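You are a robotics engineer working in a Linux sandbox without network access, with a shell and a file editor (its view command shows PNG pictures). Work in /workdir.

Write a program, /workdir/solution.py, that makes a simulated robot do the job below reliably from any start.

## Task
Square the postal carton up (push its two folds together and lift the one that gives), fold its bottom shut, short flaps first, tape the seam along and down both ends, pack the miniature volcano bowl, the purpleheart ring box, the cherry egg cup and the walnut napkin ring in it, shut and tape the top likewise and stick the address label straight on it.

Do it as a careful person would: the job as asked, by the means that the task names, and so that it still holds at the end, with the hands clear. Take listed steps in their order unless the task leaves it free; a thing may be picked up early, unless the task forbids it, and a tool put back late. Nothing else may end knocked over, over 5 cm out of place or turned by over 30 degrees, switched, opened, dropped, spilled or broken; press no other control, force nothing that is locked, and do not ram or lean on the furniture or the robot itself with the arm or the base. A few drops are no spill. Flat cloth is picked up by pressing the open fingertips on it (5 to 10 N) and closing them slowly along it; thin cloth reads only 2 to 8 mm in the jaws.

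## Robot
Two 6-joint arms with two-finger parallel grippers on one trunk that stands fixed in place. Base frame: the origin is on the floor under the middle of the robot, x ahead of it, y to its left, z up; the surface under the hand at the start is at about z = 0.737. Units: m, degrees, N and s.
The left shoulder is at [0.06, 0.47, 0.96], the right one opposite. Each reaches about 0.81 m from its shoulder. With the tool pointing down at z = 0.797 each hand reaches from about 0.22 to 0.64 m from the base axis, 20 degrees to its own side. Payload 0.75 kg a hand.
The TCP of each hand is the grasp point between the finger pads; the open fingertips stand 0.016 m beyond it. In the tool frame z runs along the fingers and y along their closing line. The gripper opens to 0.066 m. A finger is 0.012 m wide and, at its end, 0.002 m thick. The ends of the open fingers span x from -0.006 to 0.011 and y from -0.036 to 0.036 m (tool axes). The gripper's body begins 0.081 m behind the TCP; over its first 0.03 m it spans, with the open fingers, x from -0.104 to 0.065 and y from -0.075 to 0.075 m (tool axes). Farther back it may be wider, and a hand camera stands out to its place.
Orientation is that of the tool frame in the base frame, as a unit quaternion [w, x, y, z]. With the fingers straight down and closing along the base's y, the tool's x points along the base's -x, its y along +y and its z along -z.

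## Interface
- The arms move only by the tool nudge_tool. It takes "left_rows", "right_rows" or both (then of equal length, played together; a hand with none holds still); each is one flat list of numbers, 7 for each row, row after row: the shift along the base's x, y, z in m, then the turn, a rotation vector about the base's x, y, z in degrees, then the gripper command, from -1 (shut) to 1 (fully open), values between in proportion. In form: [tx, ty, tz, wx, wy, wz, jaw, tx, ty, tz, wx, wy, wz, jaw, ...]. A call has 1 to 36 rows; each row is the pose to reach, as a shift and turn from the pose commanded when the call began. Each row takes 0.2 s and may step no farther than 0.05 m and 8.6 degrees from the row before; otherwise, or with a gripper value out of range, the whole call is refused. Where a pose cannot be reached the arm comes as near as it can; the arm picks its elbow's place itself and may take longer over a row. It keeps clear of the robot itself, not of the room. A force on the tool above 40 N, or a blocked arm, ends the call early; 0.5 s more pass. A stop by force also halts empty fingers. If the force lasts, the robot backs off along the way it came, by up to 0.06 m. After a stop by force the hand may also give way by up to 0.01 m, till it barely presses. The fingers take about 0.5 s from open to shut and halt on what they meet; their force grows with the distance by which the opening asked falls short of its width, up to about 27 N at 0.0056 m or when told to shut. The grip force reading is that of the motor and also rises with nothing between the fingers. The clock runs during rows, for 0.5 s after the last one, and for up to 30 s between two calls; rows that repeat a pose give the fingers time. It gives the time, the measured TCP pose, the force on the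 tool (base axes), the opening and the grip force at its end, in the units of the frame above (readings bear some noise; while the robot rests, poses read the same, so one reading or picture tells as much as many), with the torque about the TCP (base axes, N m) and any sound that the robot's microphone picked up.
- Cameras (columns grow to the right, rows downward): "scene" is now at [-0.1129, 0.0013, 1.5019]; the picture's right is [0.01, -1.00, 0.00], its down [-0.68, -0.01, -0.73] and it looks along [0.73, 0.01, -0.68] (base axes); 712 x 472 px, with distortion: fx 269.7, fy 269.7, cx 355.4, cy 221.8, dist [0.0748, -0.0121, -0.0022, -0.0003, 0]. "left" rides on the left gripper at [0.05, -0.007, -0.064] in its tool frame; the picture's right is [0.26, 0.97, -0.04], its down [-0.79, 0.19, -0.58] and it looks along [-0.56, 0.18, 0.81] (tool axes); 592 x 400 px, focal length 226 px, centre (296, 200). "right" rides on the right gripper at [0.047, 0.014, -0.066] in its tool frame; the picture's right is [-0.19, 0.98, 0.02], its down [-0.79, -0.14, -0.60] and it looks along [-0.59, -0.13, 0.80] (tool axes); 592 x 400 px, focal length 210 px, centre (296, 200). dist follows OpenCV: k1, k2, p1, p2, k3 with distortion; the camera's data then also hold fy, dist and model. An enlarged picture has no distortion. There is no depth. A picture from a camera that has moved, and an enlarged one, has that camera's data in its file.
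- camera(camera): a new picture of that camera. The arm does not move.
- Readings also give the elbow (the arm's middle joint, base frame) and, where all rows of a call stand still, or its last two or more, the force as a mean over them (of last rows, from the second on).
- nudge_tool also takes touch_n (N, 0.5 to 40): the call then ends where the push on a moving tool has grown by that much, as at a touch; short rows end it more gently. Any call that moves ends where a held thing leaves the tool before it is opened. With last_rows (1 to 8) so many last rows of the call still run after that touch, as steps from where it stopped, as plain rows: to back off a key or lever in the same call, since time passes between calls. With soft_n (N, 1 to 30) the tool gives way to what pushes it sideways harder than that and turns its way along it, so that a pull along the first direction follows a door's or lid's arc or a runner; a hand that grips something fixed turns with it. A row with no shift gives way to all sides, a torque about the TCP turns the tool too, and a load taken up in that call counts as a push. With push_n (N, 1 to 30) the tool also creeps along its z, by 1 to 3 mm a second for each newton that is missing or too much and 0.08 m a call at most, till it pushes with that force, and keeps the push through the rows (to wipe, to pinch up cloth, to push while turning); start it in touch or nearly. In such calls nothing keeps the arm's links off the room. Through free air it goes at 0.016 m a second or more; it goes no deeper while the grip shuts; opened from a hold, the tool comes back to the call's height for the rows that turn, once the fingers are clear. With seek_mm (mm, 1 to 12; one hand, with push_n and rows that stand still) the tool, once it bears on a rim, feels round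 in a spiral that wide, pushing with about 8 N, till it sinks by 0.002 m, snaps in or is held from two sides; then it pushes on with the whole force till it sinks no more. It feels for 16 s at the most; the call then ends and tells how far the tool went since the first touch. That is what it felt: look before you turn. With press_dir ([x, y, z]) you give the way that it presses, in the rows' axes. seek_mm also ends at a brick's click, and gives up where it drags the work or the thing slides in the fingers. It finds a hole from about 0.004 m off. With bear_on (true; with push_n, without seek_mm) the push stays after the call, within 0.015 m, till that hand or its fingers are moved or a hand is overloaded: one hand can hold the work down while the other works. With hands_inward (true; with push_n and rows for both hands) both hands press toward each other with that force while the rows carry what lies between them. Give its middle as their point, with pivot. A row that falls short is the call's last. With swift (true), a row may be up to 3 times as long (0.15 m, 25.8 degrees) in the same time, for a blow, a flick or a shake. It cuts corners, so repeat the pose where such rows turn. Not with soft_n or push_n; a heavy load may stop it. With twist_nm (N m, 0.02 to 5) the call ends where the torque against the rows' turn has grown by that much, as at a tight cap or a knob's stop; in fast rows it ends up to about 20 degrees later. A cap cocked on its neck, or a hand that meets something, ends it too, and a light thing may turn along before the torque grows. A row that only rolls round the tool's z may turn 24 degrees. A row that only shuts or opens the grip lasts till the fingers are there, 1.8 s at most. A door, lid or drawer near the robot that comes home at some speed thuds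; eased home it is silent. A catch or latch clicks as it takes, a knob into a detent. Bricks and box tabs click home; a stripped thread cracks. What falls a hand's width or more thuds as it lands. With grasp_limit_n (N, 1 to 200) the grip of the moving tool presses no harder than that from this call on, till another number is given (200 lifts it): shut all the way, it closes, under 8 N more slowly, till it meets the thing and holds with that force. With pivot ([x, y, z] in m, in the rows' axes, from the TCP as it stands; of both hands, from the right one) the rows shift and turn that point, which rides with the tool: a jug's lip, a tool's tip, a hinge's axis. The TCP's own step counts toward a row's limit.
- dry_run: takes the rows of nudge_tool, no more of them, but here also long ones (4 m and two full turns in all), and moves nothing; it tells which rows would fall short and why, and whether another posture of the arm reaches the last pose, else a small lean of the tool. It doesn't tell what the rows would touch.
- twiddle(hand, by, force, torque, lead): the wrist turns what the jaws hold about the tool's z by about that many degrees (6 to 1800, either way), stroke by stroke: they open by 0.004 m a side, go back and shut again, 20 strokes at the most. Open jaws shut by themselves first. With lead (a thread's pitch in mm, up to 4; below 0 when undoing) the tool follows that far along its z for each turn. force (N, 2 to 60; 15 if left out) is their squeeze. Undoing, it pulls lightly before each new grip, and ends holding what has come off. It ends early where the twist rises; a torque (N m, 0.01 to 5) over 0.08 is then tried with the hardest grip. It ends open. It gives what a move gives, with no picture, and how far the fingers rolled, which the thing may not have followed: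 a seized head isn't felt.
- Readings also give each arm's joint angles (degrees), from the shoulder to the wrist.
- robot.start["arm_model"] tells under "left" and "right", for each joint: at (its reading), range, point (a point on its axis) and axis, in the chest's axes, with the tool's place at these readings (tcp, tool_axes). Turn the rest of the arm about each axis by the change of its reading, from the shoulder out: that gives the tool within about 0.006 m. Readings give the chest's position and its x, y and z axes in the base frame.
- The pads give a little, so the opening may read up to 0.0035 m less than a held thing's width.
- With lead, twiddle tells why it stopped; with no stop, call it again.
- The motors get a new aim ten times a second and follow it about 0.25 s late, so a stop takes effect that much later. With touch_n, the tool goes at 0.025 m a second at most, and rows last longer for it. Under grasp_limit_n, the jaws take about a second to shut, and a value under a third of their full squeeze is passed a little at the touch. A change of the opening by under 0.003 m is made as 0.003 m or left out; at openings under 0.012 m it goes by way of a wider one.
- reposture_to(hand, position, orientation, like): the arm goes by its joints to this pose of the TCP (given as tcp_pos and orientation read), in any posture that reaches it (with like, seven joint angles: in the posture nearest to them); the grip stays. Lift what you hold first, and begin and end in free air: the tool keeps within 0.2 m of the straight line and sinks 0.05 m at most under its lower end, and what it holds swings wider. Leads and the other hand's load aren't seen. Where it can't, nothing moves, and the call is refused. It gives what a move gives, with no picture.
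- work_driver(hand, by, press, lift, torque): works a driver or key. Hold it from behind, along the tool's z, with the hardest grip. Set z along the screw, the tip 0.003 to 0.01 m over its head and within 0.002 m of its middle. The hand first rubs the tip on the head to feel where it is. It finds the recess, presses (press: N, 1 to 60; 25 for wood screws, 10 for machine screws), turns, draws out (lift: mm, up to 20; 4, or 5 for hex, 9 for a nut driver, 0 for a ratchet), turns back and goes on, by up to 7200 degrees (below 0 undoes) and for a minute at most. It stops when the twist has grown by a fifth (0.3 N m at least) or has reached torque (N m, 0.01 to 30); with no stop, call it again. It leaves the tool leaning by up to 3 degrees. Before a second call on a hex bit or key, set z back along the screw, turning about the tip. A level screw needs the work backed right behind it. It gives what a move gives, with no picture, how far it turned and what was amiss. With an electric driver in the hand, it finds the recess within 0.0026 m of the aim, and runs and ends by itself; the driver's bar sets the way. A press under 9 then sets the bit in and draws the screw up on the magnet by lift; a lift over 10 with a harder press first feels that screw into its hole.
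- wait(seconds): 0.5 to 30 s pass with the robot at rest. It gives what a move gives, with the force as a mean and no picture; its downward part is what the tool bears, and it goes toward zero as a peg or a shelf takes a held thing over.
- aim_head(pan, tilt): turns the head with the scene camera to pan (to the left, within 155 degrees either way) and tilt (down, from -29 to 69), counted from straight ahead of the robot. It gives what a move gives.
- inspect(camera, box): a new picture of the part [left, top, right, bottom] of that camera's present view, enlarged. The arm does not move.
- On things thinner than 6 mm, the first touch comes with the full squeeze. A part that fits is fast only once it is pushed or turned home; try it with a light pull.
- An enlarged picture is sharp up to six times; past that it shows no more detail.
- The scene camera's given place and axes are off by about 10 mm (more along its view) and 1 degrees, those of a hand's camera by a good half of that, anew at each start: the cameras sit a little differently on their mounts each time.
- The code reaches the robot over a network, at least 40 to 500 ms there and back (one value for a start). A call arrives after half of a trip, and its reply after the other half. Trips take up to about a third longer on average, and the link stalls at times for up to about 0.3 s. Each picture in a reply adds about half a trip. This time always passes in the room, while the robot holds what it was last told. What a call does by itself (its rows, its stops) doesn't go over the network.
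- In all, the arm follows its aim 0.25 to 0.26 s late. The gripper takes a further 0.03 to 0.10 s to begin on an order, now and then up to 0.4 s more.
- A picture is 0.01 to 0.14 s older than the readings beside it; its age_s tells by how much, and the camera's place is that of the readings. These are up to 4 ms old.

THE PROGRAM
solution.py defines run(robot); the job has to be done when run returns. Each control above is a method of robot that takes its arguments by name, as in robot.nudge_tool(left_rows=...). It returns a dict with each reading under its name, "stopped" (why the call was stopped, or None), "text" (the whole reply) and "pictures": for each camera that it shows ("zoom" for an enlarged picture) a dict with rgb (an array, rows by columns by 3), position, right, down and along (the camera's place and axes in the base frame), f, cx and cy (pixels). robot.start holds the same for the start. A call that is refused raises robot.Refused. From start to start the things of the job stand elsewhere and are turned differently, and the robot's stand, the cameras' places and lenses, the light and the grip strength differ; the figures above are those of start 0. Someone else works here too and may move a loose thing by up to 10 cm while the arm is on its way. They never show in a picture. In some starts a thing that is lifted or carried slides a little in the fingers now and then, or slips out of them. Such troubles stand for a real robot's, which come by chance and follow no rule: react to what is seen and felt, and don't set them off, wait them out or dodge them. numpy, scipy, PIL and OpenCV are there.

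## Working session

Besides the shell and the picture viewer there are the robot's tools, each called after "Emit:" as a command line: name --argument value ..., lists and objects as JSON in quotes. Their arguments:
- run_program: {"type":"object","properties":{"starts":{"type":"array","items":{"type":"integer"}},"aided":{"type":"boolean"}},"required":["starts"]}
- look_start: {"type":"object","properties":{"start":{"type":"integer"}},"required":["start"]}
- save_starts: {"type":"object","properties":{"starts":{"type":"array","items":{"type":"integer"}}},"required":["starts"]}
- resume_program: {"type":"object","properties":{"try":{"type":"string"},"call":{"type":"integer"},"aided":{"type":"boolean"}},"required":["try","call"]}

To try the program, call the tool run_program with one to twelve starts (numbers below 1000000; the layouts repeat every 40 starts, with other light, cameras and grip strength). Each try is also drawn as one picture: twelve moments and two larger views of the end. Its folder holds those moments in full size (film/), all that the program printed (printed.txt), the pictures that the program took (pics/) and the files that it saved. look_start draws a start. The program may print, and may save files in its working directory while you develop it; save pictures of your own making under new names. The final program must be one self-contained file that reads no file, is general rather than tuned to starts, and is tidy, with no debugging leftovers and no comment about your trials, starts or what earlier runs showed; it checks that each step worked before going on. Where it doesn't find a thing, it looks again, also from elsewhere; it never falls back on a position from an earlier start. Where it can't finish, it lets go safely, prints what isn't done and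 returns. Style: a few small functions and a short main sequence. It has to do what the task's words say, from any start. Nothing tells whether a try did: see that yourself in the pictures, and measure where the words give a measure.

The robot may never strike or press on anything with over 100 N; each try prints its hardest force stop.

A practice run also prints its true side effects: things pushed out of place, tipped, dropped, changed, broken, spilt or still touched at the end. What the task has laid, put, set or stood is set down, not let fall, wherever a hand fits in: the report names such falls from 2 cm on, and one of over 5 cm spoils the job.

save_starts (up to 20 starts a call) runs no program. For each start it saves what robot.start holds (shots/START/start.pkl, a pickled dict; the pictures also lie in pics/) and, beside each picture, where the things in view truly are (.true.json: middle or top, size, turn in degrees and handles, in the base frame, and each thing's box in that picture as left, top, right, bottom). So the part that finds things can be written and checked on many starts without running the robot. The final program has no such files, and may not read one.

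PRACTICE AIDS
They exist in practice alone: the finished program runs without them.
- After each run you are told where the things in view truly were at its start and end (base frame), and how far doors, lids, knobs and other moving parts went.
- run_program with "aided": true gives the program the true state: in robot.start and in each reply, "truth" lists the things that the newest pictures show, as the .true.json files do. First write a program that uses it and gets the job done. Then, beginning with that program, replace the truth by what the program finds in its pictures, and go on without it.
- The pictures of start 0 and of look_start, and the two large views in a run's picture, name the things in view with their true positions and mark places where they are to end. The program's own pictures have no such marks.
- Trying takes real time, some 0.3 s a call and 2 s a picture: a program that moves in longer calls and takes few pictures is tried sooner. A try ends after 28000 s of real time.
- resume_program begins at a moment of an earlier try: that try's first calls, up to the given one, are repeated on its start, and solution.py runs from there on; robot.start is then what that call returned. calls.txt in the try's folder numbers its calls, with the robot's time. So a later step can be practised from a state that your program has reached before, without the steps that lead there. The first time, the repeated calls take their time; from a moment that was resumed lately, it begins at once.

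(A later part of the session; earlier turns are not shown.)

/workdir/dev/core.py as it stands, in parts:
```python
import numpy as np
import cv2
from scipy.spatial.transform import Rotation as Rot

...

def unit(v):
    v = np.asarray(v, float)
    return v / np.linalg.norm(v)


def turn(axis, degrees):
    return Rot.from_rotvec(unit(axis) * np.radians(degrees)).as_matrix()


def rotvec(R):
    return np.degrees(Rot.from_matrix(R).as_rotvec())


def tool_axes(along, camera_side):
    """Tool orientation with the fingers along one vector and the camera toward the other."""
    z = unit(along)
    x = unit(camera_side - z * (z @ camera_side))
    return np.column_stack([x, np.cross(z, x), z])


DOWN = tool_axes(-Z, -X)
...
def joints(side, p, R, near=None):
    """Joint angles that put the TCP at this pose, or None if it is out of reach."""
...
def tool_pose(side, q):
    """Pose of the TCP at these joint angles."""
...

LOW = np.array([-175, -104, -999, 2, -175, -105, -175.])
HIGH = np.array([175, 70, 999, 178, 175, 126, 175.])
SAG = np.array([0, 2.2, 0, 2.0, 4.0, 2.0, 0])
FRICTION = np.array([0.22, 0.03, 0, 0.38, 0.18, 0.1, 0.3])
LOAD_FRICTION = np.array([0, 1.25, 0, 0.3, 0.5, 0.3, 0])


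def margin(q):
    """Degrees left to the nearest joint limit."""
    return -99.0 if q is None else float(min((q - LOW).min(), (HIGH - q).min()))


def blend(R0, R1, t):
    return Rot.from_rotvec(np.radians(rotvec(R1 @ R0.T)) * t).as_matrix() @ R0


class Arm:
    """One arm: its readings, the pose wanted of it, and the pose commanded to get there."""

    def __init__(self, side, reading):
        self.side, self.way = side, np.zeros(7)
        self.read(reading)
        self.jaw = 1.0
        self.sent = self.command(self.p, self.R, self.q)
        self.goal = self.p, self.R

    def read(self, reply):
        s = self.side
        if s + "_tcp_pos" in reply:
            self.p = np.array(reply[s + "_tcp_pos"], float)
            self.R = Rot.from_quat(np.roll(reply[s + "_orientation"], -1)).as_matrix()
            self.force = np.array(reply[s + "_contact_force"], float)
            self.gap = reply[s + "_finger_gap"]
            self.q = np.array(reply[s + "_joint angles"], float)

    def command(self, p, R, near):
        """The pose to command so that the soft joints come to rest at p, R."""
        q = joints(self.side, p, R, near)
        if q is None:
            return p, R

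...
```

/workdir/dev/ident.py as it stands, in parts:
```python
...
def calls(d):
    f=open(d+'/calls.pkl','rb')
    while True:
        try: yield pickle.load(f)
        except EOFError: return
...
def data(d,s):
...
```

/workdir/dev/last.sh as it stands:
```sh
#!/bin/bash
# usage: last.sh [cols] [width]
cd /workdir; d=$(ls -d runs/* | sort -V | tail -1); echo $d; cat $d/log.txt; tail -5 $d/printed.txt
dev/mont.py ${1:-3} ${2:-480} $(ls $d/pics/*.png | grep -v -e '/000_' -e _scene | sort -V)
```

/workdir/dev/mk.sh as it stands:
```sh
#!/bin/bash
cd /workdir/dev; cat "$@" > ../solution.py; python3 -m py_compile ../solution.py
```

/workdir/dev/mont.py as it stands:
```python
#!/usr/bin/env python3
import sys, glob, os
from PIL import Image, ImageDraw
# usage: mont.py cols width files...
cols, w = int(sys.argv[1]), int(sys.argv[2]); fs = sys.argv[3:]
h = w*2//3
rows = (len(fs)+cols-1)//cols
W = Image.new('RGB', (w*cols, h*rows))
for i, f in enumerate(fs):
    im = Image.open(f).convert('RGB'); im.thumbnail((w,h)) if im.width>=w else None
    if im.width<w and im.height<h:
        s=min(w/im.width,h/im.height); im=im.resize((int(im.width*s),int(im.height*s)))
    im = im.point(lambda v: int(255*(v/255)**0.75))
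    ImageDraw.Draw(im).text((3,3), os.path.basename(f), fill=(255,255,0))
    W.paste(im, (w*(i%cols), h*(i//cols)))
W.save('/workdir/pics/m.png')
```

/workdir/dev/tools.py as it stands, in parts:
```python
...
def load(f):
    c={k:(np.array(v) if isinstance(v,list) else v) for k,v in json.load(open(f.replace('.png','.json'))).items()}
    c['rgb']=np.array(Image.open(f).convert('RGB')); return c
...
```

View /workdir/pics/m.png

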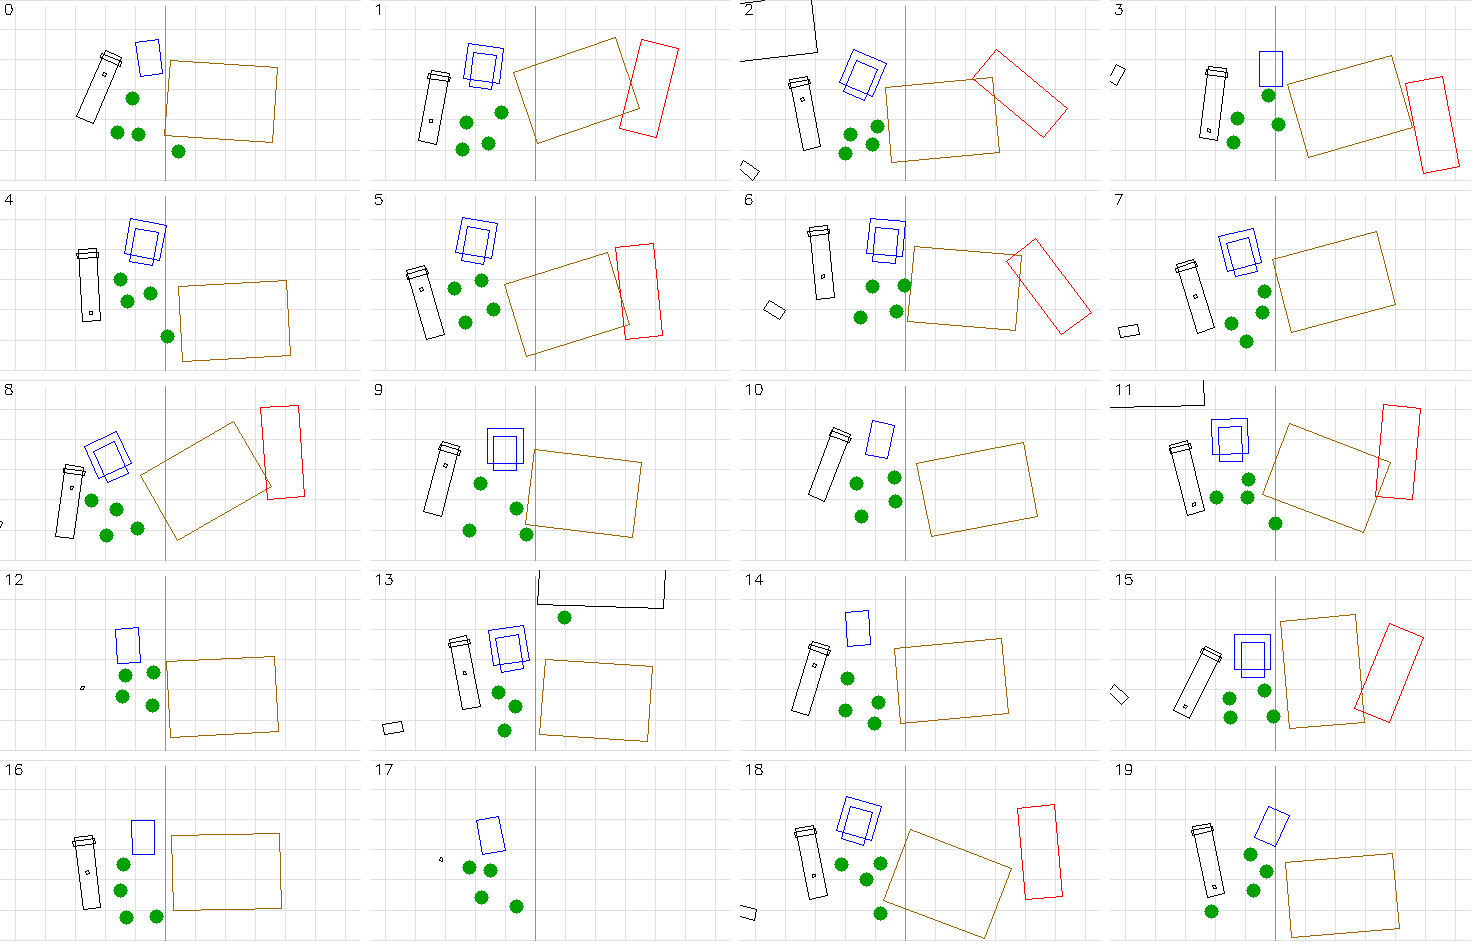

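```bash
cd /workdir/dev; cp core.py core_old.py; python3 - <<'E'
s=open('core.py').read()
s=s[:s.index('LOW = np.array')]
s+='''LOW = np.array([-175, -104, -999, 2, -175, -105, -175.])
HIGH = np.array([175, 70, 999, 178, 175, 126, 175.])
STIFFNESS = np.array([72, 210, 1, 210, 65, 100, 7.])
SAG = np.array([0, 2.2, 0, 2.0, 4.0, 2.0, 0])
FRICTION = np.array([0.25, 0.03, 0, 0.38, 0.2, 0.1, 0.35])
LOAD_FRICTION = np.array([0, 1.15, 0, 0.3, 0.5, 0.3, 0])
OPEN, SHUT, NO_PUSH = 1.0, -1.0, np.zeros(3)
Pose = namedtuple("Pose", "p R jaw push", defaults=(None, None, None, NO_PUSH))


def tip_at(point, R, jaw=None, push=NO_PUSH):
    """The pose that puts the fingertips at a point, pushing with a force."""
    return Pose(point - 0.016 * R[:, 2], R, jaw, push)


def margin(q):
    """Degrees left to the nearest joint limit."""
    return -99.0 if q is None else float(min((q - LOW).min(), (HIGH - q).min()))


def blend(R0, R1, t):
    return Rot.from_rotvec(np.radians(rotvec(R1 @ R0.T)) * t).as_matrix() @ R0


def strides(a, b, step, swing):
    """How many rows it takes from one pose to another."""
    return max(1, int(np.ceil(max(norm(b.p - a.p) / step, norm(rotvec(b.R @ a.R.T)) / swing, norm(b.push - a.push) / 3))))


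def between(a, b, count):
    return [Pose(a.p + (b.p - a.p) * t, blend(a.R, b.R, t), b.jaw, a.push + (b.push - a.push) * t)
            for t in np.arange(1, count + 1) / count]


class Arm:
    """One arm: its readings, the pose wanted of it, and the pose commanded to get there."""

    def __init__(self, side, reading):
        self.side, self.way, self.trim = side, np.zeros(7), np.zeros((2, 7))
        self.read(reading)
        self.goal = Pose(self.p, self.R, OPEN)
        self.sent = self.command(self.goal, self.q)

    def read(self, reply):
        s = self.side
        if s + "_tcp_pos" in reply:
            self.p = np.array(reply[s + "_tcp_pos"], float)
            self.R = Rot.from_quat(np.roll(reply[s + "_orientation"], -1)).as_matrix()
            self.tip = self.p + 0.016 * self.R[:, 2]
            self.force = np.array(reply[s + "_contact_force"], float)
            self.gap = reply[s + "_finger_gap"]
            self.q = np.array(reply[s + "_joint angles"], float)

    def command(self, pose, near):
        """The pose to command so that the soft, sticky joints come to rest at the wanted one."""
        q = joints(self.side, pose.p, pose.R, near)
        if q is None:
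            return pose
        moved = [tool_pose(self.side, q + 0.01 * e) for e in np.eye(7)]
        tip, mass = (np.degrees([p - pose.p + d * (R - pose.R)[:, 2] for p, R in moved]) / 0.01 for d in (0.016, -0.11))
        q = q + SAG * mass[:, 2] + (FRICTION + LOAD_FRICTION * np.abs(mass[:, 2])) * self.way
        q = q + np.degrees(tip @ pose.push / STIFFNESS) + (self.trim * self.shares()).sum(0)
        return Pose(*tool_pose(self.side, np.clip(q, LOW + 0.3, HIGH - 0.3)), pose.jaw)

    def shares(self):
        return np.array([1 + self.way, 1 - self.way]) / 2

    def commands(self, poses):
        last, out = joints(self.side, self.goal.p, self.goal.R, self.q), []
        last = self.q if last is None else last
        for pose in poses:
            q = joints(self.side, pose.p, pose.R, last)
            if q is not None:
                self.way, last = np.clip(self.way + (q - last) / 0.15, -1, 1), q
            out.append(self.command(pose, last))
        return out

    def learn(self):
        """After a move in free air, what is missing corrects later moves, mostly those the same way."""
        wanted, got = (joints(self.side, a.p, a.R, self.q) for a in (self.goal, self))
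        if wanted is not None and got is not None and abs(got[5]) > 12:
            self.trim = np.clip(self.trim + np.clip(wanted - got, -1, 1) * (0.25 + 0.5 * self.shares()), -2.5, 2.5)


class Rig:
    """The robot with its two arms."""

    def __init__(self, robot):
        self.robot = robot
        self.left, self.right = Arm("left", robot.start), Arm("right", robot.start)

    def call(self, name, **arguments):
        reply = getattr(self.robot, name)(**arguments)
        self.left.read(reply)
        self.right.read(reply)
        return reply

    def move(self, left=None, right=None, step=0.03, swing=7.0, hold=0, free=False, **options):
        """Straight lines through poses, both hands in step; False if it was cut short."""
        plan = {arm: w if isinstance(w, list) else [w] for arm, w in ((self.left, left), (self.right, right)) if w}
        rows = {arm: [arm.goal] for arm in plan}
        for i in range(max(map(len, plan.values()))):
            aim = {arm: Pose(*(old if new is None else new for new, old in zip(w[min(i, len(w) - 1)], rows[arm][-1])))
                   for arm, w in plan.items()}
            count = max(strides(rows[arm][-1], aim[arm], step, swing) for arm in plan)
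            for arm in plan:
                rows[arm] += between(rows[arm][-1], aim[arm], count)
        return self.play({arm: r[1:] + r[-1:] * hold for arm, r in rows.items()}, free, options)

    def swing(self, left=None, right=None, wrist=1, step=0.04):
        """Through free air joint by joint, ending with the wrist bent down (1) or up (-1)."""
        ends, count = {}, 1
        for arm, pose in ((self.left, left), (self.right, right)):
            if pose:
                q = joints(arm.side, pose.p, pose.R, 999.0 * wrist * np.eye(7)[5])
                if margin(q) < 0:
                    raise Failed(f"a place is out of the {arm.side} arm's reach")
                ends[arm] = q, arm.goal.jaw if pose.jaw is None else pose.jaw
                path = [Pose(*tool_pose(arm.side, a)) for a in np.linspace(arm.q, q, 9)]
                count = max(count, *(strides(a, b, step / 8, 7.5 / 8) for a, b in zip(path, path[1:])))
        return self.play({arm: [Pose(*tool_pose(arm.side, a), jaw) for a in np.linspace(arm.q, q, count + 1)[1:]]
                          for arm, (q, jaw) in ends.items()}, True, {})

    def play(self, poses, free, options):
        rows = {arm: [(arm.goal, arm.sent)] for arm in poses}
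        commands = {arm: arm.commands(poses[arm]) for arm in poses}
        for i in range(len(next(iter(poses.values())))):
            count = max(strides(rows[arm][-1][1], commands[arm][i], 0.049, 8.4) for arm in poses)
            for arm in poses:
                rows[arm] += [(poses[arm][i], c) for c in between(rows[arm][-1][1], commands[arm][i], count)]
        rows = {arm: r[1:] for arm, r in rows.items()}
        while all(rows.values()):
            count = min(len(list(takewhile(lambda row: norm(rotvec(row[1].R @ arm.sent.R.T)) < 140, r[:36])))
                        for arm, r in rows.items())
            reply = self.call("nudge_tool", **options, **{
                arm.side + "_rows": [float(v) for _, c in r[:count] for v in (*(c.p - arm.sent.p), *rotvec(c.R @ arm.sent.R.T), c.jaw)]
                for arm, r in rows.items()})
            short = [arm for arm in rows if reply["stopped"] or arm.side + " hand out of reach" in reply["text"]]
            for arm, r in rows.items():
                arm.goal, arm.sent = r[count - 1]
                rows[arm] = r[count:]
            for arm in short:
                arm.goal = Pose(arm.p, arm.R, arm.goal.jaw)
                arm.sent = arm.goal if "now the measured" in reply["text"] else arm.command(arm.goal, arm.q)
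            if short:
                return False
        for arm in rows if free else ():
            arm.learn()
        return True
'''
s=s.replace('''import numpy as np
import cv2
''','''from collections import namedtuple
from itertools import product, takewhile

import cv2
import numpy as np
from numpy.linalg import norm
''').replace('np.linalg.norm','norm').replace('''def unit(v):''','''class Failed(Exception):
    """A step of the job could not be done."""


def unit(v):''')
open('core.py','w').write(s)
E
cat > dev0.py <<'E'

import json, pickle, builtins, traceback
_calls = open('calls.pkl', 'wb'); _log = open('log.txt', 'w')
np.set_printoptions(precision=4, suppress=True, linewidth=200)
def print(*a, **k): builtins.print(*a, file=_log, flush=True)
def V(*a): return np.array(a, float)
def fmt(v): return ' '.join(f'{x:.0f}' for x in v)
_Rig = Rig
class Rig(_Rig):
    verbose = True
    def __init__(self, robot):
        self.truth = {}; self.n = 0
        super().__init__(robot)
        self.note(robot.start)
        pickle.dump({k: v for k, v in robot.start.items() if k != 'pictures'}, open('start.pkl', 'wb'))
        for a in (self.left, self.right):
            j = SHUT if robot.start[a.side + '_grip_force'] > 8 else a.gap / .033 - 1
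            a.goal = a.goal._replace(jaw=min(j, 1)); a.sent = a.sent._replace(jaw=min(j, 1))
    def note(self, r):
        tr = r.get("truth")
        if tr:
            for t in (tr['things'] if isinstance(tr, dict) else tr):
                t['n'] = self.n
                self.truth[t['name'].replace('postal carton ', '').replace('red tape', 'tape')] = t
    def call(self, name, **kw):
        self.n += 1
        r = super().call(name, **kw); self.note(r)
        pickle.dump((name, kw, {k: v for k, v in r.items() if k != 'pictures'}), _calls); _calls.flush()
        if name not in ('inspect', 'camera'):
            extra = [l[:190] for l in r['text'].split('\n') if l and not l.startswith(('left_', 'right_', 'left joints', 'right joints', 'chest', 'head', 'clock', 'stops so far'))]
            if extra: print('  !', self.n, extra)
        return r
    def play(self, poses, free, options):
        for a in poses:
            q = a.q; worst = 99; sing = 99
            for P in poses[a]:
                q2 = joints(a.side, P.p, P.R, q); worst = min(worst, margin(q2)); q = q if q2 is None else q2; sing = min(sing, abs(q[5]))
            if worst < 1 or sing < 10: print('  !! limit', self.n + 1, a.side, round(worst), 'sing', round(sing), fmt(q))
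        ok = super().play(poses, free, options)
        if self.verbose:
            for a in poses: self.say(a)
        return ok
    def say(self, a):
        print(f"[{self.n}] {a.side[0]} tip {fmt(a.tip*1000)} err {fmt((a.p-a.goal.p)*1000)} rot {fmt(rotvec(a.R@a.goal.R.T))} F {fmt(a.force)} gap {a.gap*1000:.1f} q {fmt(a.q[[0,1,3,4,5,6]])}")
    def show(self, *keys):
        for k, t in self.truth.items():
            if t['n'] == self.n and any(s in k for s in keys):
                print('  T', self.n, k, {a: b for a, b in t.items() if a not in ('name', 'box', 'n')})
def _project(cam, P):
    d = np.asarray(P, float) - cam['position']
    x, y, z = d @ cam['right'], d @ cam['down'], d @ cam['along']
    x, y = x / z, y / z
    if 'dist' in cam:
        k1, k2, p1, p2, k3 = cam['dist']; r2 = x * x + y * y; s = 1 + k1 * r2 + k2 * r2 * r2 + k3 * r2 ** 3
        x, y = x * s + 2 * p1 * x * y + p2 * (r2 + 2 * x * x), y * s + p1 * (r2 + 2 * y * y) + 2 * p2 * x * y
    return np.stack([cam['cx'] + cam['f'] * x, cam['cy'] + cam.get('fy', cam['f']) * y], -1)
def zoom(g, P, half):
    if not hasattr(g, 'cam'): g.cam = g.call('camera', camera='scene')['pictures']['scene']
    c = _project(g.cam, P); h = half * g.cam['f'] / ((P - g.cam['position']) @ g.cam['along'])
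    return g.call('inspect', camera='scene', box=[int(c[0] - 1.5 * h), int(c[1] - h), int(c[0] + 1.5 * h), int(c[1] + h)])['pictures']['zoom']
def tell(g, keys=('postal carton', 'wall', 'flap')):
    out = []
    for k, t in g.truth.items():
        if t['n'] == g.n and any(s in k for s in keys):
            out.append(''.join(w[0] for w in k.split()) + f":{t['now']:.0f}" if 'now' in t else f"{k} {t.get('centre')} yaw {t.get('yaw')} tilt {t.get('tilt')}")
    print('  T', g.n, ' '.join(sorted(out)))
def snap(g, P=None, half=0.2, keys=('postal carton', 'wall', 'flap')):
    zoom(g, V(.45, -.13, .83) if P is None else P, half); tell(g, keys)
def dirv(deg): return V(np.cos(np.radians(deg)), np.sin(np.radians(deg)), 0)
def lean(toward, deg): return -Z * np.cos(np.radians(deg)) + toward * np.sin(np.radians(deg))
def frame(g):
    t = g.truth['postal carton']; u = dirv(t['yaw']); return V(*t['centre'][:2], g.T), u, np.cross(Z, u)
def flat_axes(toward, deg, cam):
    side = np.cross(Z, toward); return tool_axes(lean(toward, deg), side * np.sign(side @ cam))
E
cat > mock.py <<'E'
import sys,os,pickle,json,glob,numpy as np
os.chdir('/tmp'); S={}; exec(open('/workdir/solution.py').read(),S)
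s=sys.argv[1]
class Refused(Exception): pass
class Mock:
    Refused=Refused
    def __init__(m):
        if len(sys.argv)>2:
            f=open(f'/workdir/runs/{s}/calls.pkl','rb'); tr={}; last={}
            for i in range(int(sys.argv[2])):
                try: r=pickle.load(f)[2]
                except EOFError: break
                last.update(r); t=r.get('truth') or []
                for x in (t['things'] if isinstance(t,dict) else t): tr[x['name']]=x
            m.start=dict(last,pictures=pickle.load(open('/workdir/shots/0/start.pkl','rb'))['pictures'],truth=list(tr.values()))
        else:
            m.start=pickle.load(open(f'/workdir/shots/{s}/start.pkl','rb'))
            m.start['truth']=[t for f in glob.glob(f'/workdir/shots/{s}/pics/*.true.json') for t in json.load(open(f))['things']]
            if os.path.exists(f'/workdir/runs/007_start{s}/data.pkl'): m.start['truth']+=list(pickle.load(open(f'/workdir/runs/007_start{s}/data.pkl','rb'))['truth'].values())
        m.r=dict(m.start,text='',stopped=None); m.r['pictures']=dict(m.r['pictures'],zoom=m.r['pictures']['scene'])
    def nudge_tool(m,**k):
        L=sys._getframe(3).f_locals
        for a,P in L['rows'].items():
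            q=a.q
            for x,_ in P[:L['count']]:
                q2=S['joints'](a.side,x.p,x.R,q); q=q if q2 is None else q2
            m.r.update({a.side+'_tcp_pos':x.p,a.side+'_orientation':np.roll(S['Rot'].from_matrix(x.R).as_quat(),1),a.side+'_joint angles':q,a.side+'_finger_gap':max(.004,(x.jaw+1)*.033)})
        return dict(m.r)
    def __getattr__(m,n): return lambda **k: dict(m.r)
S['run'](Mock()); os.system("grep '!!' log.txt | cut -c1-150 | head -20; echo mock done")
E
cat > e2.py <<'E'
def run(robot):
    g = Rig(robot); g.T=T=0.744
    snap(g); c,u,v=frame(g)
    RL=flat_axes(u,36,-X); RR=flat_axes(-u,32,-X)
    b=c+.105*u; P=c+.05*u+.07*Z; L=g.left.p.copy()
    off=(g.right.tip-b)@v; last=16
    for th,F in ((35,14),(60,8),(85,5),(103,4)):
        W=[]
        for x in np.linspace(last,th,5)[1:]:
            k=np.radians(x); C=b+np.interp(x,[15,90],[.15,.145])*(np.cos(k)*u+np.sin(k)*Z)+.004*Z+.004*np.sin(k)*u+off*v
            d=unit(c-.105*u-C)
            W.append(tip_at(C,turn(u,min(15,x-16))@flat_axes(-u,np.interp(x,[15,100],[32,55]),-X),None,F*d))
        g.move(left=Pose(L,RL,None,-F*d*V(1,1,0)),right=W,step=0.008); last=th
        snap(g,P)
    g.move(left=Pose(L-.02*u+.01*Z),right=Pose(g.right.p+.08*u+.02*Z))
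    snap(g,P)
    g.move(left=Pose(L-.05*u+.25*Z),right=Pose(g.right.p+.1*Z))
    g.call('wait',seconds=5)
    snap(g,P)
E
./mk.sh core.py dev0.py e2.py; python3 mock.py 018_start18 15; cat /tmp/log.txt | grep 'r tip'
```

```text
mock done
[3] r tip 363 -299 833 err 0 0 0 rot -0 -0 0 F 1 -2 -2 gap 4.0 q 18 2 148 105 20 -64
[5] r tip 382 -256 875 err 0 0 0 rot 0 0 0 F 1 -2 -2 gap 4.0 q 22 -0 142 100 22 -53
[7] r tip 405 -200 893 err 0 0 0 rot -0 0 0 F 1 -2 -2 gap 4.0 q 28 5 135 112 23 -60
[9] r tip 423 -159 889 err 0 0 0 rot 0 0 0 F 1 -2 -2 gap 4.0 q 31 12 129 123 25 -69
[11] r tip 392 -232 909 err 0 0 0 rot 0 0 0 F 1 -2 -2 gap 4.0 q 21 -0 141 109 31 -62
[13] r tip 392 -232 1009 err 0 0 0 rot 0 0 0 F 1 -2 -2 gap 4.0 q 21 -15 132 69 32 -16
```

Emit:
resume_program --try "018_start18" --call 15 --aided true

```text
start 18: the program ran to its end; ended at 40 s after 15 calls; force stops 1, the hardest at 41 N; side effects: none; picture: runs/020_start18/film.png
truly, at the start (base frame, m): postal carton middle [0.412, -0.072, 0.746], turned -111.0 degrees; miniature volcano bowl middle [0.454, 0.081, 0.755], turned 130.0 degrees; postal carton inside top [0.37, -0.057, 0.822], turned -111.0 degrees; purpleheart ring box middle [0.403, 0.127, 0.764], turned -103.0 degrees; cherry egg cup middle [0.287, 0.081, 0.763], turned 120.0 degrees; walnut napkin ring middle [0.451, 0.211, 0.761], turned -16.0 degrees; address label middle [0.581, 0.16, 0.819], turned -106.0 degrees; postal carton back bottom flap middle [0.276, -0.181, 0.755], turned to 0.0 degrees (shut 90.0, open 0.0); postal carton back wall middle [0.359, -0.213, 0.755], turned to 178.0 degrees (shut 90.0, open 0.0); postal carton front bottom flap middle [0.329, -0.041, 0.746], turned to 0.0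 degrees (shut 90.0, open 0.0); postal carton left bottom flap middle [0.343, -0.014, 0.752], turned to 0.0 degrees (shut 90.0, open 0.0); postal carton left wall middle [0.423, -0.044, 0.752], turned to 2.0 degrees (shut 90.0, open 0.0); jaw screw middle [0.369, 0.294, 0.778], turned -169.0 degrees; postal carton back top flap middle [0.442, -0.244, 0.755], turned to 0.0 degrees (shut 90.0, open 0.0); postal carton front top flap middle [0.495, -0.104, 0.746], turned to 0.0 degrees (shut 90.0, open 0.0); jaw screw middle [0.414, 0.303, 0.778], turned -169.0 degrees
truly, at the end (base frame, m): postal carton middle [0.437, -0.115, 0.746], turned -107.0 degrees; miniature volcano bowl middle [0.456, 0.093, 0.755], turned 138.0 degrees; postal carton inside top [0.394, -0.102, 0.822], turned -107.0 degrees; purpleheart ring box middle [0.403, 0.127, 0.764], turned -103.0 degrees; cherry egg cup middle [0.287, 0.081, 0.763], turned 120.0 degrees; walnut napkin ring middle [0.451, 0.211, 0.761], turned -16.0 degrees; address label middle [0.581, 0.16, 0.819], turned -106.0 degrees; postal carton back wall middle [0.418, -0.178, 0.884], turned to 115.9 degrees (shut 90.0, open 0.0); postal carton back bottom flap middle [0.333, -0.152, 0.884], turned to 0.0 degrees (shut 90.0, open 0.0); postal carton back top flap middle [0.503, -0.203, 0.884], turned to 0.0 degrees (shut 90.0, open 0.0); postal carton right wall middle [0.397, -0.249, 0.814], turned to 64.1 degrees (shut 90.0, open 0.0); postal carton right bottom flap middle [0.316, -0.224, 0.814], turned to 0.0 degrees (shut 90.0, open 0.0); postal carton right top flap middle [0.478, -0.273, 0.814], turned to -0.0 degrees (shut 90.0, open 0.0); postal carton left wall middle [0.458, -0.044, 0.816], turned to 64.1 degrees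 (shut 90.0, open 0.0); postal carton left bottom flap middle [0.377, -0.02, 0.816], turned to -0.0 degrees (shut 90.0, open 0.0); postal carton left top flap middle [0.54, -0.069, 0.816], turned to -0.0 degrees (shut 90.0, open 0.0)
truly, parts that move: postal carton back bottom flap turns from 90 (shut) to 0 (open) degrees: 0 at the start, 0 to 0 on the way, 0 at the end; postal carton back wall turns from 90 (shut) to 0 (open) degrees: 178 at the start, 55.2 to 178 on the way, 115.9 at the end; postal carton front bottom flap turns from 90 (shut) to 0 (open) degrees: 0 at the start, 0 to 0 on the way, 0 at the end; postal carton left bottom flap turns from 90 (shut) to 0 (open) degrees: 0 at the start, 0 to 0 on the way, -0 at the end; postal carton left wall turns from 90 (shut) to 0 (open) degrees: 2 at the start, 2 to 124.8 on the way, 64.1 at the end; postal carton back top flap turns from 90 (shut) to 0 (open) degrees: 0 at the start, 0 to 0 on the way, 0 at the end; postal carton front top flap turns from 90 (shut) to 0 (open) degrees: 0 at the start, 0 to 0.1 on the way, 0.1 at the end; postal carton left top flap turns from 90 (shut) to 0 (open) degrees: 0 at the start, 0 to 0 on the way, -0 at the end
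```

```bash
cd /workdir; dev/last.sh 4 360 | cut -c1-200
```

```text
runs/020_start18
  T 2 bbf:0 btf:0 bw:170 fbf:0 ftf:0 lbf:0 ltf:0 lw:10 postal carton [0.433, -0.08, 0.75] yaw -113.0 tilt 2 rbf:-0
[3] l tip 453 30 749 err -2 0 0 rot 0 -0 -1 F -1 17 4 gap 0.0 q 36 58 60 41 60 -8
[3] r tip 365 -296 837 err 2 3 4 rot 1 -0 0 F -3 -11 4 gap 0.0 q 18 2 147 105 20 -64
  T 4 btf:0 bw:142 fbf:0 lbf:0 ltf:0 lw:38 postal carton [0.432, -0.079, 0.746] yaw -112.0 tilt 0 rbf:-0 rtf:-0 rw:38
[5] l tip 453 30 749 err -2 0 0 rot 0 -0 -1 F -4 10 4 gap 0.0 q 36 58 60 41 60 -8
[5] r tip 380 -249 880 err -1 6 5 rot 1 -0 1 F -4 -6 3 gap 0.0 q 23 -1 142 99 22 -52
  T 6 btf:0 bw:117 fbf:0 lbf:0 ltf:0 lw:63 postal carton [0.43, -0.08, 0.746] yaw -112.0 tilt 0 rbf:-0 rtf:-0 rw:63
[7] l tip 456 33 749 err 1 3 0 rot 0 0 -0 F -4 10 4 gap 0.0 q 36 58 60 41 60 -8
[7] r tip 405 -199 897 err 0 1 4 rot 1 -0 0 F -8 -10 8 gap 0.0 q 28 5 135 111 24 -60
  T 8 btf:0 bw:95 fbf:0 lbf:0 ltf:0 lw:85 postal carton [0.43, -0.081, 0.747] yaw -112.0 tilt 2 rbf:-0 rtf:-0 rw:85
[9] l tip 467 43 749 err 12 13 0 rot 0 -0 1 F -2 12 6 gap 0.0 q 34 58 60 41 60 -9
[9] r tip 423 -165 884 err 0 -6 -5 rot -1 1 -0 F -5 -10 2 gap 0.0 q 31 12 129 123 25 -69
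  T 10 bbf:0 btf:0 bw:55 lbf:0 ltf:0 lw:125 postal carton [0.434, -0.138, 0.759] yaw -105.0 tilt 4 rbf:-0 rtf:-0 rw:125
[11] l tip 457 50 754 err -5 2 -5 rot 0 0 -1 F 8 -6 -3 gap 0.0 q 34 56 64 41 61 -10
[11] r tip 391 -236 904 err -1 2 0 rot 0 0 0 F 4 2 -3 gap 0.0 q 20 1 141 110 33 -64
  T 12 bbf:0 btf:0 bw:115 lbf:-0 ltf:-0 lw:65 postal carton [0.437, -0.115, 0.746] yaw -107.0 tilt 0 rbf:0 rtf:-0 rw:65
[13] l tip 470 77 992 err -4 0 -7 rot 1 0 -0 F -3 0 -2 gap 0.0 q 31 40 46 35 89 9
[13] r tip 390 -234 1005 err -1 2 1 rot -0 0 0 F 1 0 -4 gap 0.0 q 20 -14 132 70 32 -18
  T 15 bbf:0 btf:0 bw:116 lbf:-0 ltf:-0 lw:64 postal carton [0.437, -0.115, 0.746] yaw -107.0 tilt 0 rbf:0 rtf:-0 rw:64
```

View /workdir/pics/m.png

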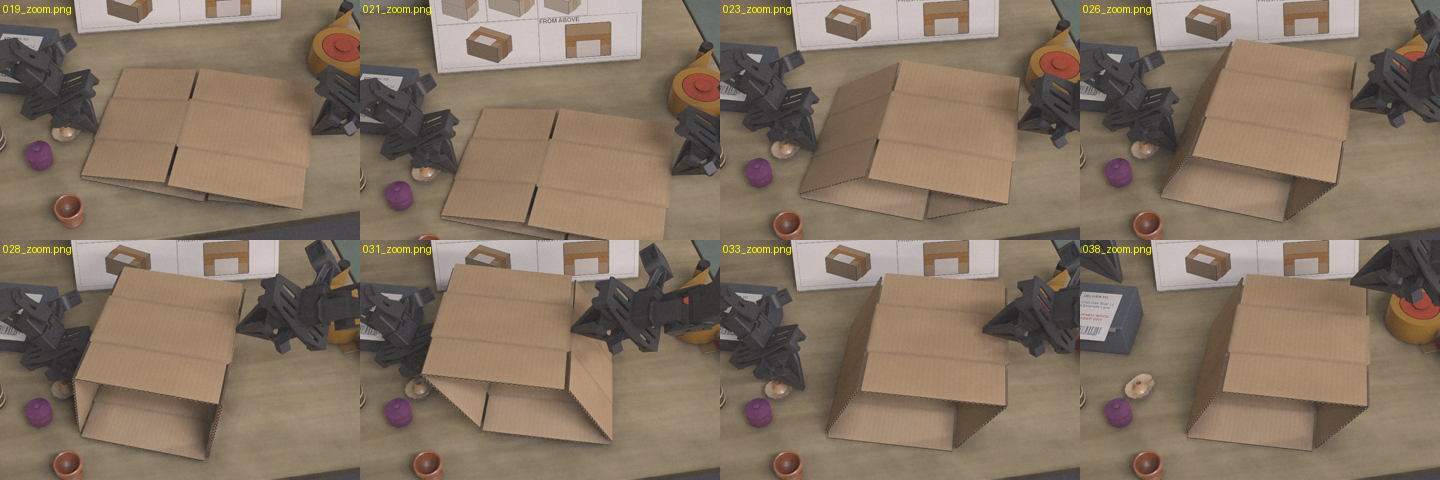

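```bash
cd /workdir/dev; cat > e2.py <<'E'
def run(robot):
    g = Rig(robot); g.T=T=0.744; g.verbose=False
    snap(g); c,u,v=frame(g)
    RL=flat_axes(u,36,-X)
    b=c+.105*u; P=c+.05*u+.07*Z; L=g.left.p.copy()
    off=(g.right.tip-b)@v
    def at(x,F,r=.145):
        k=np.radians(x); C=b+r*(np.cos(k)*u+np.sin(k)*Z)+.004*Z+.004*np.sin(k)*u+off*v
        return tip_at(C,turn(u,15)@flat_axes(-u,np.interp(x,[15,100],[32,55]),-X),None,-F*u)
    def go(x0,x1,F):
        g.move(left=Pose(L,RL,None,F*u),right=[at(x,F) for x in np.linspace(x0,x1,5)[1:]],step=.012); g.say(g.right)
        g.call('camera',camera='right'); tell(g)
    go(63,15,0)
    go(15,63,2); g.call('wait',seconds=20); go(63,15,0)
    go(15,85,2); go(85,30,0)
    go(30,85,2); g.call('wait',seconds=20); go(85,30,0)
    g.call('wait',seconds=20)
    snap(g,P)
E
./mk.sh core.py dev0.py e2.py
```

```text
(no output)
```

Emit:
resume_program --try "020_start18" --call 21 --aided true

```text
start 18: the program ran to its end; ended at 113 s after 20 calls; force stops 0; side effects: pk carton is still touched; pk carton right is still touched; pk carton back is still touched; picture: runs/021_start18/film.png
truly, at the start (base frame, m): postal carton middle [0.412, -0.072, 0.746], turned -111.0 degrees; miniature volcano bowl middle [0.454, 0.081, 0.755], turned 130.0 degrees; postal carton inside top [0.37, -0.057, 0.822], turned -111.0 degrees; purpleheart ring box middle [0.403, 0.127, 0.764], turned -103.0 degrees; cherry egg cup middle [0.287, 0.081, 0.763], turned 120.0 degrees; walnut napkin ring middle [0.451, 0.211, 0.761], turned -16.0 degrees; address label middle [0.581, 0.16, 0.819], turned -106.0 degrees; postal carton back bottom flap middle [0.276, -0.181, 0.755], turned to 0.0 degrees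 (shut 90.0, open 0.0); postal carton back wall middle [0.359, -0.213, 0.755], turned to 178.0 degrees (shut 90.0, open 0.0); postal carton front bottom flap middle [0.329, -0.041, 0.746], turned to 0.0 degrees (shut 90.0, open 0.0); postal carton left bottom flap middle [0.343, -0.014, 0.752], turned to 0.0 degrees (shut 90.0, open 0.0); postal carton left wall middle [0.423, -0.044, 0.752], turned to 2.0 degrees (shut 90.0, open 0.0); jaw screw middle [0.369, 0.294, 0.778], turned -169.0 degrees; postal carton back top flap middle [0.442, -0.244, 0.755], turned to 0.0 degrees (shut 90.0, open 0.0); postal carton front top flap middle [0.495, -0.104, 0.746], turned to 0.0 degrees (shut 90.0, open 0.0); jaw screw middle [0.414, 0.303, 0.778], turned -169.0 degrees
truly, at the end (base frame, m): postal carton middle [0.429, -0.079, 0.746], turned -110.0 degrees; miniature volcano bowl middle [0.454, 0.081, 0.755], turned 130.0 degrees; postal carton inside top [0.387, -0.064, 0.822], turned -110.0 degrees; purpleheart ring box middle [0.403, 0.127, 0.764], turned -103.0 degrees; cherry egg cup middle [0.287, 0.081, 0.763], turned 120.0 degrees; walnut napkin ring middle [0.451, 0.211, 0.761], turned -16.0 degrees; address label middle [0.581, 0.16, 0.819], turned -106.0 degrees; postal carton left wall middle [0.443, -0.042, 0.785], turned to 28.8 degrees (shut 90.0, open 0.0); postal carton right wall middle [0.371, -0.241, 0.782], turned to 28.8 degrees (shut 90.0, open 0.0); postal carton left bottom flap middle [0.363, -0.013, 0.785], turned to 0.0 degrees (shut 90.0, open 0.0); postal carton right top flap middle [0.451, -0.27, 0.782], turned to -0.0 degrees (shut 90.0, open 0.0); postal carton back wall middle [0.385, -0.203, 0.822], turned to 151.2 degrees (shut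 90.0, open 0.0); postal carton left top flap middle [0.523, -0.07, 0.785], turned to 0.0 degrees (shut 90.0, open 0.0); postal carton front bottom flap middle [0.346, -0.049, 0.746], turned to 0.0 degrees (shut 90.0, open 0.0); postal carton back top flap middle [0.468, -0.233, 0.822], turned to 0.0 degrees (shut 90.0, open 0.0); postal carton right bottom flap middle [0.291, -0.212, 0.782], turned to -0.0 degrees (shut 90.0, open 0.0)
truly, parts that move: postal carton back bottom flap turns from 90 (shut) to 0 (open) degrees: 0 at the start, 0 to 0 on the way, 0 at the end; postal carton back wall turns from 90 (shut) to 0 (open) degrees: 178 at the start, 88.9 to 178 on the way, 151.2 at the end; postal carton front bottom flap turns from 90 (shut) to 0 (open) degrees: 0 at the start, 0 to 0 on the way, 0 at the end; postal carton left bottom flap turns from 90 (shut) to 0 (open) degrees: 0 at the start, 0 to 0 on the way, 0 at the end; postal carton left wall turns from 90 (shut) to 0 (open) degrees: 2 at the start, 2 to 91.1 on the way, 28.8 at the end; postal carton back top flap turns from 90 (shut) to 0 (open) degrees: 0 at the start, 0 to 0 on the way, 0 at the end; postal carton front top flap turns from 90 (shut) to 0 (open) degrees: 0 at the start, 0 to 0 on the way, 0 at the end; postal carton right wall turns from 90 (shut) to 0 (open) degrees: 10 at the start, 10 to 91.1 on the way, 28.8 at the end
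```

```bash
cd /workdir; dev/last.sh 4 360 | cut -c1-200
```

```text
runs/021_start18
  T 2 bbf:0 btf:0 bw:117 fbf:0 lbf:0 ltf:0 lw:63 postal carton [0.43, -0.08, 0.746] yaw -112.0 tilt 0 rbf:-0 rtf:-0 rw:63
[3] r tip 353 -321 782 err -1 -6 -3 rot -1 1 -1 F -1 -9 4 gap 0.0 q 17 11 149 126 18 -87
  T 4 bbf:0 btf:0 bw:167 fbf:0 lbf:0 ltf:0 lw:13 postal carton [0.432, -0.079, 0.746] yaw -112.0 tilt 0 rbf:-0 rtf:-0 rw:13
[5] r tip 386 -246 882 err 5 2 5 rot 1 -1 -0 F -3 -7 6 gap 0.0 q 23 0 141 101 23 -55
  T 6 bbf:0 btf:0 bw:115 fbf:0 lbf:0 ltf:0 lw:65 postal carton [0.432, -0.08, 0.746] yaw -112.0 tilt 0 rbf:-0 rtf:-0 rw:65
[8] r tip 353 -320 782 err -1 -5 -4 rot -0 1 -1 F -0 -9 4 gap 0.0 q 17 11 149 126 19 -87
  T 9 bbf:0 btf:0 bw:166 fbf:0 lbf:0 ltf:0 lw:14 postal carton [0.431, -0.079, 0.746] yaw -112.0 tilt 0 rbf:-0 rtf:-0 rw:14
[10] r tip 404 -198 897 err 4 1 4 rot 1 -0 -0 F -9 -13 9 gap 0.0 q 28 5 135 112 24 -61
  T 11 bbf:0 btf:0 bw:91 fbf:0 lbf:0 ltf:0 lw:89 postal carton [0.425, -0.088, 0.747] yaw -111.0 tilt 1 rbf:-0 rtf:-0 rw:89
[12] r tip 363 -309 820 err 4 -7 -1 rot -0 -0 -1 F -0 -7 4 gap 0.0 q 16 4 148 110 20 -70
  T 13 bbf:0 btf:0 bw:151 fbf:0 lbf:0 ltf:0 lw:29 postal carton [0.43, -0.08, 0.746] yaw -110.0 tilt 0 rbf:-0 rtf:-0 rw:29
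[14] r tip 404 -197 897 err 3 2 4 rot 1 -0 -0 F -8 -12 10 gap 0.0 q 28 5 135 112 24 -60
  T 15 bbf:0 btf:0 bw:90 fbf:0 lbf:0 ltf:0 lw:90 postal carton [0.425, -0.089, 0.747] yaw -111.0 tilt 1 rbf:-0 rtf:-0 rw:90
[17] r tip 364 -309 820 err 5 -7 -0 rot -0 -0 -2 F 1 -9 6 gap 0.0 q 17 4 148 111 19 -71
  T 18 bbf:0 btf:0 bw:151 fbf:0 lbf:0 ltf:0 lw:29 postal carton [0.429, -0.079, 0.746] yaw -110.0 tilt 0 rbf:-0 rtf:-0 rw:29
  T 20 btf:0 bw:151 fbf:0 lbf:0 ltf:0 lw:29 postal carton [0.429, -0.079, 0.746] yaw -110.0 tilt 0 rbf:-0 rtf:-0 rw:29
```

```bash
cd /workdir/dev; cat > e2.py <<'E'
def run(robot):
    g = Rig(robot); g.T=T=0.744
    snap(g); c,u,v=frame(g)
    g.move(left=Pose(g.left.p-.01*u+.01*Z),right=Pose(g.right.p+.14*u+.03*Z),step=.02)
    g.move(left=Pose(g.left.p+.25*Z),right=Pose(g.right.p+.1*Z))
    snap(g)
    snap(g,V(.5,-.45,.77),.13,('gun',))
    t=g.truth['tape gun']; gx=dirv(t['yaw']); gy=np.cross(Z,gx); o=V(*t['centre'][:2],T)
    H=o-.045*gx-.017*gy; R=tool_axes(-Z,-gx)
    g.swing(left=Pose(V(.3,.3,1.05),DOWN),right=tip_at(H+.12*Z,R,.6))
    g.move(right=tip_at(H+.008*Z,R),free=True); g.call('camera',camera='right')
    g.move(right=Pose(jaw=SHUT),hold=2)
    g.move(right=tip_at(H+.2*Z,R),step=.02,free=True); g.call('camera',camera='right'); g.show('gun','tape')
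    R2=tool_axes(dirv(30),Z)
    g.swing(right=Pose(V(.42,-.2,1.12),R2),wrist=-1); g.call('camera',camera='right'); g.show('gun','tape')
    snap(g,V(.42,-.2,1.0),.13,('gun',))
    snap(g,V(.42,-.18,.94),.05,('gun',))
    g.move(right=Pose(V(.42,-.2,1.12),turn(R2[:,2],-100)@R2))
    snap(g,V(.47,-.29,1.12),.13,('gun',))
E
./mk.sh core.py dev0.py e2.py
```

```text
(no output)
```

Emit:
resume_program --try "021_start18" --call 37 --aided true

```text
start 18: the program crashed; ended at 95 s after 6 calls; force stops 0; side effects: none; picture: runs/022_start18/film.png
truly, at the start (base frame, m): postal carton middle [0.412, -0.072, 0.746], turned -111.0 degrees; miniature volcano bowl middle [0.454, 0.081, 0.755], turned 130.0 degrees; postal carton inside top [0.37, -0.057, 0.822], turned -111.0 degrees; purpleheart ring box middle [0.403, 0.127, 0.764], turned -103.0 degrees; cherry egg cup middle [0.287, 0.081, 0.763], turned 120.0 degrees; walnut napkin ring middle [0.451, 0.211, 0.761], turned -16.0 degrees; address label middle [0.581, 0.16, 0.819], turned -106.0 degrees; postal carton back bottom flap middle [0.276, -0.181, 0.755], turned to 0.0 degrees (shut 90.0, open 0.0); postal carton back wall middle [0.359, -0.213, 0.755], turned to 178.0 degrees (shut 90.0, open 0.0); postal carton front bottom flap middle [0.329, -0.041, 0.746], turned to 0.0 degrees (shut 90.0, open 0.0); postal carton left bottom flap middle [0.343, -0.014, 0.752], turned to 0.0 degrees (shut 90.0, open 0.0); postal carton left wall middle [0.423, -0.044, 0.752], turned to 2.0 degrees (shut 90.0, open 0.0); jaw screw middle [0.369, 0.294, 0.778], turned -169.0 degrees; postal carton back top flap middle [0.442, -0.244, 0.755], turned to 0.0 degrees (shut 90.0, open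 0.0); postal carton front top flap middle [0.495, -0.104, 0.746], turned to 0.0 degrees (shut 90.0, open 0.0); jaw screw middle [0.414, 0.303, 0.778], turned -169.0 degrees
truly, at the end (base frame, m): postal carton middle [0.413, -0.099, 0.746], turned -107.0 degrees; miniature volcano bowl middle [0.454, 0.081, 0.755], turned 130.0 degrees; postal carton inside top [0.37, -0.086, 0.822], turned -107.0 degrees; purpleheart ring box middle [0.403, 0.127, 0.764], turned -103.0 degrees; cherry egg cup middle [0.287, 0.081, 0.763], turned 120.0 degrees; walnut napkin ring middle [0.451, 0.211, 0.761], turned -16.0 degrees; address label middle [0.581, 0.16, 0.819], turned -106.0 degrees; postal carton back wall middle [0.381, -0.206, 0.85], turned to 137.8 degrees (shut 90.0, open 0.0); postal carton left wall middle [0.428, -0.051, 0.799], turned to 42.2 degrees (shut 90.0, open 0.0); postal carton left bottom flap middle [0.346, -0.026, 0.799], turned to 0.0 degrees (shut 90.0, open 0.0); postal carton back bottom flap middle [0.296, -0.18, 0.85], turned to 0.0 degrees (shut 90.0, open 0.0); postal carton back top flap middle [0.466, -0.231, 0.85], turned to 0.0 degrees (shut 90.0, open 0.0); postal carton right wall middle [0.367, -0.254, 0.797], turned to 42.2 degrees (shut 90.0, open 0.0); postal carton left top flap middle [0.509, -0.075, 0.799], turned to 0.0 degrees (shut 90.0, open 0.0); postal carton right bottom flap middle [0.285, -0.23, 0.796], turned to -0.0 degrees (shut 90.0, open 0.0); postal carton right top flap middle [0.448, -0.279, 0.796], turned to -0.0 degrees (shut 90.0, open 0.0)
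truly, parts that move: postal carton back bottom flap turns from 90 (shut) to 0 (open) degrees: 0 at the start, 0 to 0 on the way, 0 at the end; postal carton back wall turns from 90 (shut) to 0 (open) degrees: 178 at the start, 88.9 to 178 on the way, 137.8 at the end; postal carton front bottom flap turns from 90 (shut) to 0 (open) degrees: 0 at the start, 0 to 0 on the way, 0 at the end; postal carton left bottom flap turns from 90 (shut) to 0 (open) degrees: 0 at the start, 0 to 0 on the way, 0 at the end; postal carton left wall turns from 90 (shut) to 0 (open) degrees: 2 at the start, 2 to 91.1 on the way, 42.2 at the end; postal carton back top flap turns from 90 (shut) to 0 (open) degrees: 0 at the start, 0 to 0 on the way, 0 at the end; postal carton front top flap turns from 90 (shut) to 0 (open) degrees: 0 at the start, 0 to 1 on the way, 1 at the end; postal carton right wall turns from 90 (shut) to 0 (open) degrees: 63.3 at the start, 13.2 to 91.1 on the way, 42.2 at the end
Traceback (most recent call last):
  File "solution.py", line 298, in run
    t=g.truth['tape gun']; gx=dirv(t['yaw']); gy=np.cross(Z,gx); o=V(*t['centre'][:2],T)
      ~~~~~~~^^^^^^^^^^^^
KeyError: 'tape gun'
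```

```bash
cd /workdir; dev/last.sh 3 500 | cut -c1-250
```

```text
runs/022_start18
  T 2 bbf:0 btf:0 bw:89 fbf:0 lbf:0 ltf:0 lw:91 postal carton [0.426, -0.092, 0.747] yaw -111.0 tilt 1 rbf:-0 rtf:-0 rw:91
[3] l tip 426 14 757 err -31 -26 -2 rot 0 1 -4 F 7 -6 -3 gap 0.0 q 39 56 64 43 59 -8
[3] r tip 348 -317 922 err -6 9 -5 rot -0 0 2 F 4 1 -2 gap 0.0 q 2 -14 149 81 42 -49
[4] l tip 396 -14 1007 err -30 -28 0 rot -0 0 -4 F 0 0 -2 gap 0.0 q 43 40 45 35 83 18
[4] r tip 341 -308 1017 err -7 9 -5 rot -1 0 2 F 0 -1 -4 gap 0.0 q 5 -28 139 58 49 -14
  T 5 bbf:0 btf:0 bw:138 lbf:0 ltf:0 lw:42 postal carton [0.413, -0.099, 0.746] yaw -107.0 tilt 0 rbf:-0 rtf:-0 rw:42
  T 6 
  File "solution.py", line 298, in run
    t=g.truth['tape gun']; gx=dirv(t['yaw']); gy=np.cross(Z,gx); o=V(*t['centre'][:2],T)
      ~~~~~~~^^^^^^^^^^^^
KeyError: 'tape gun'
```

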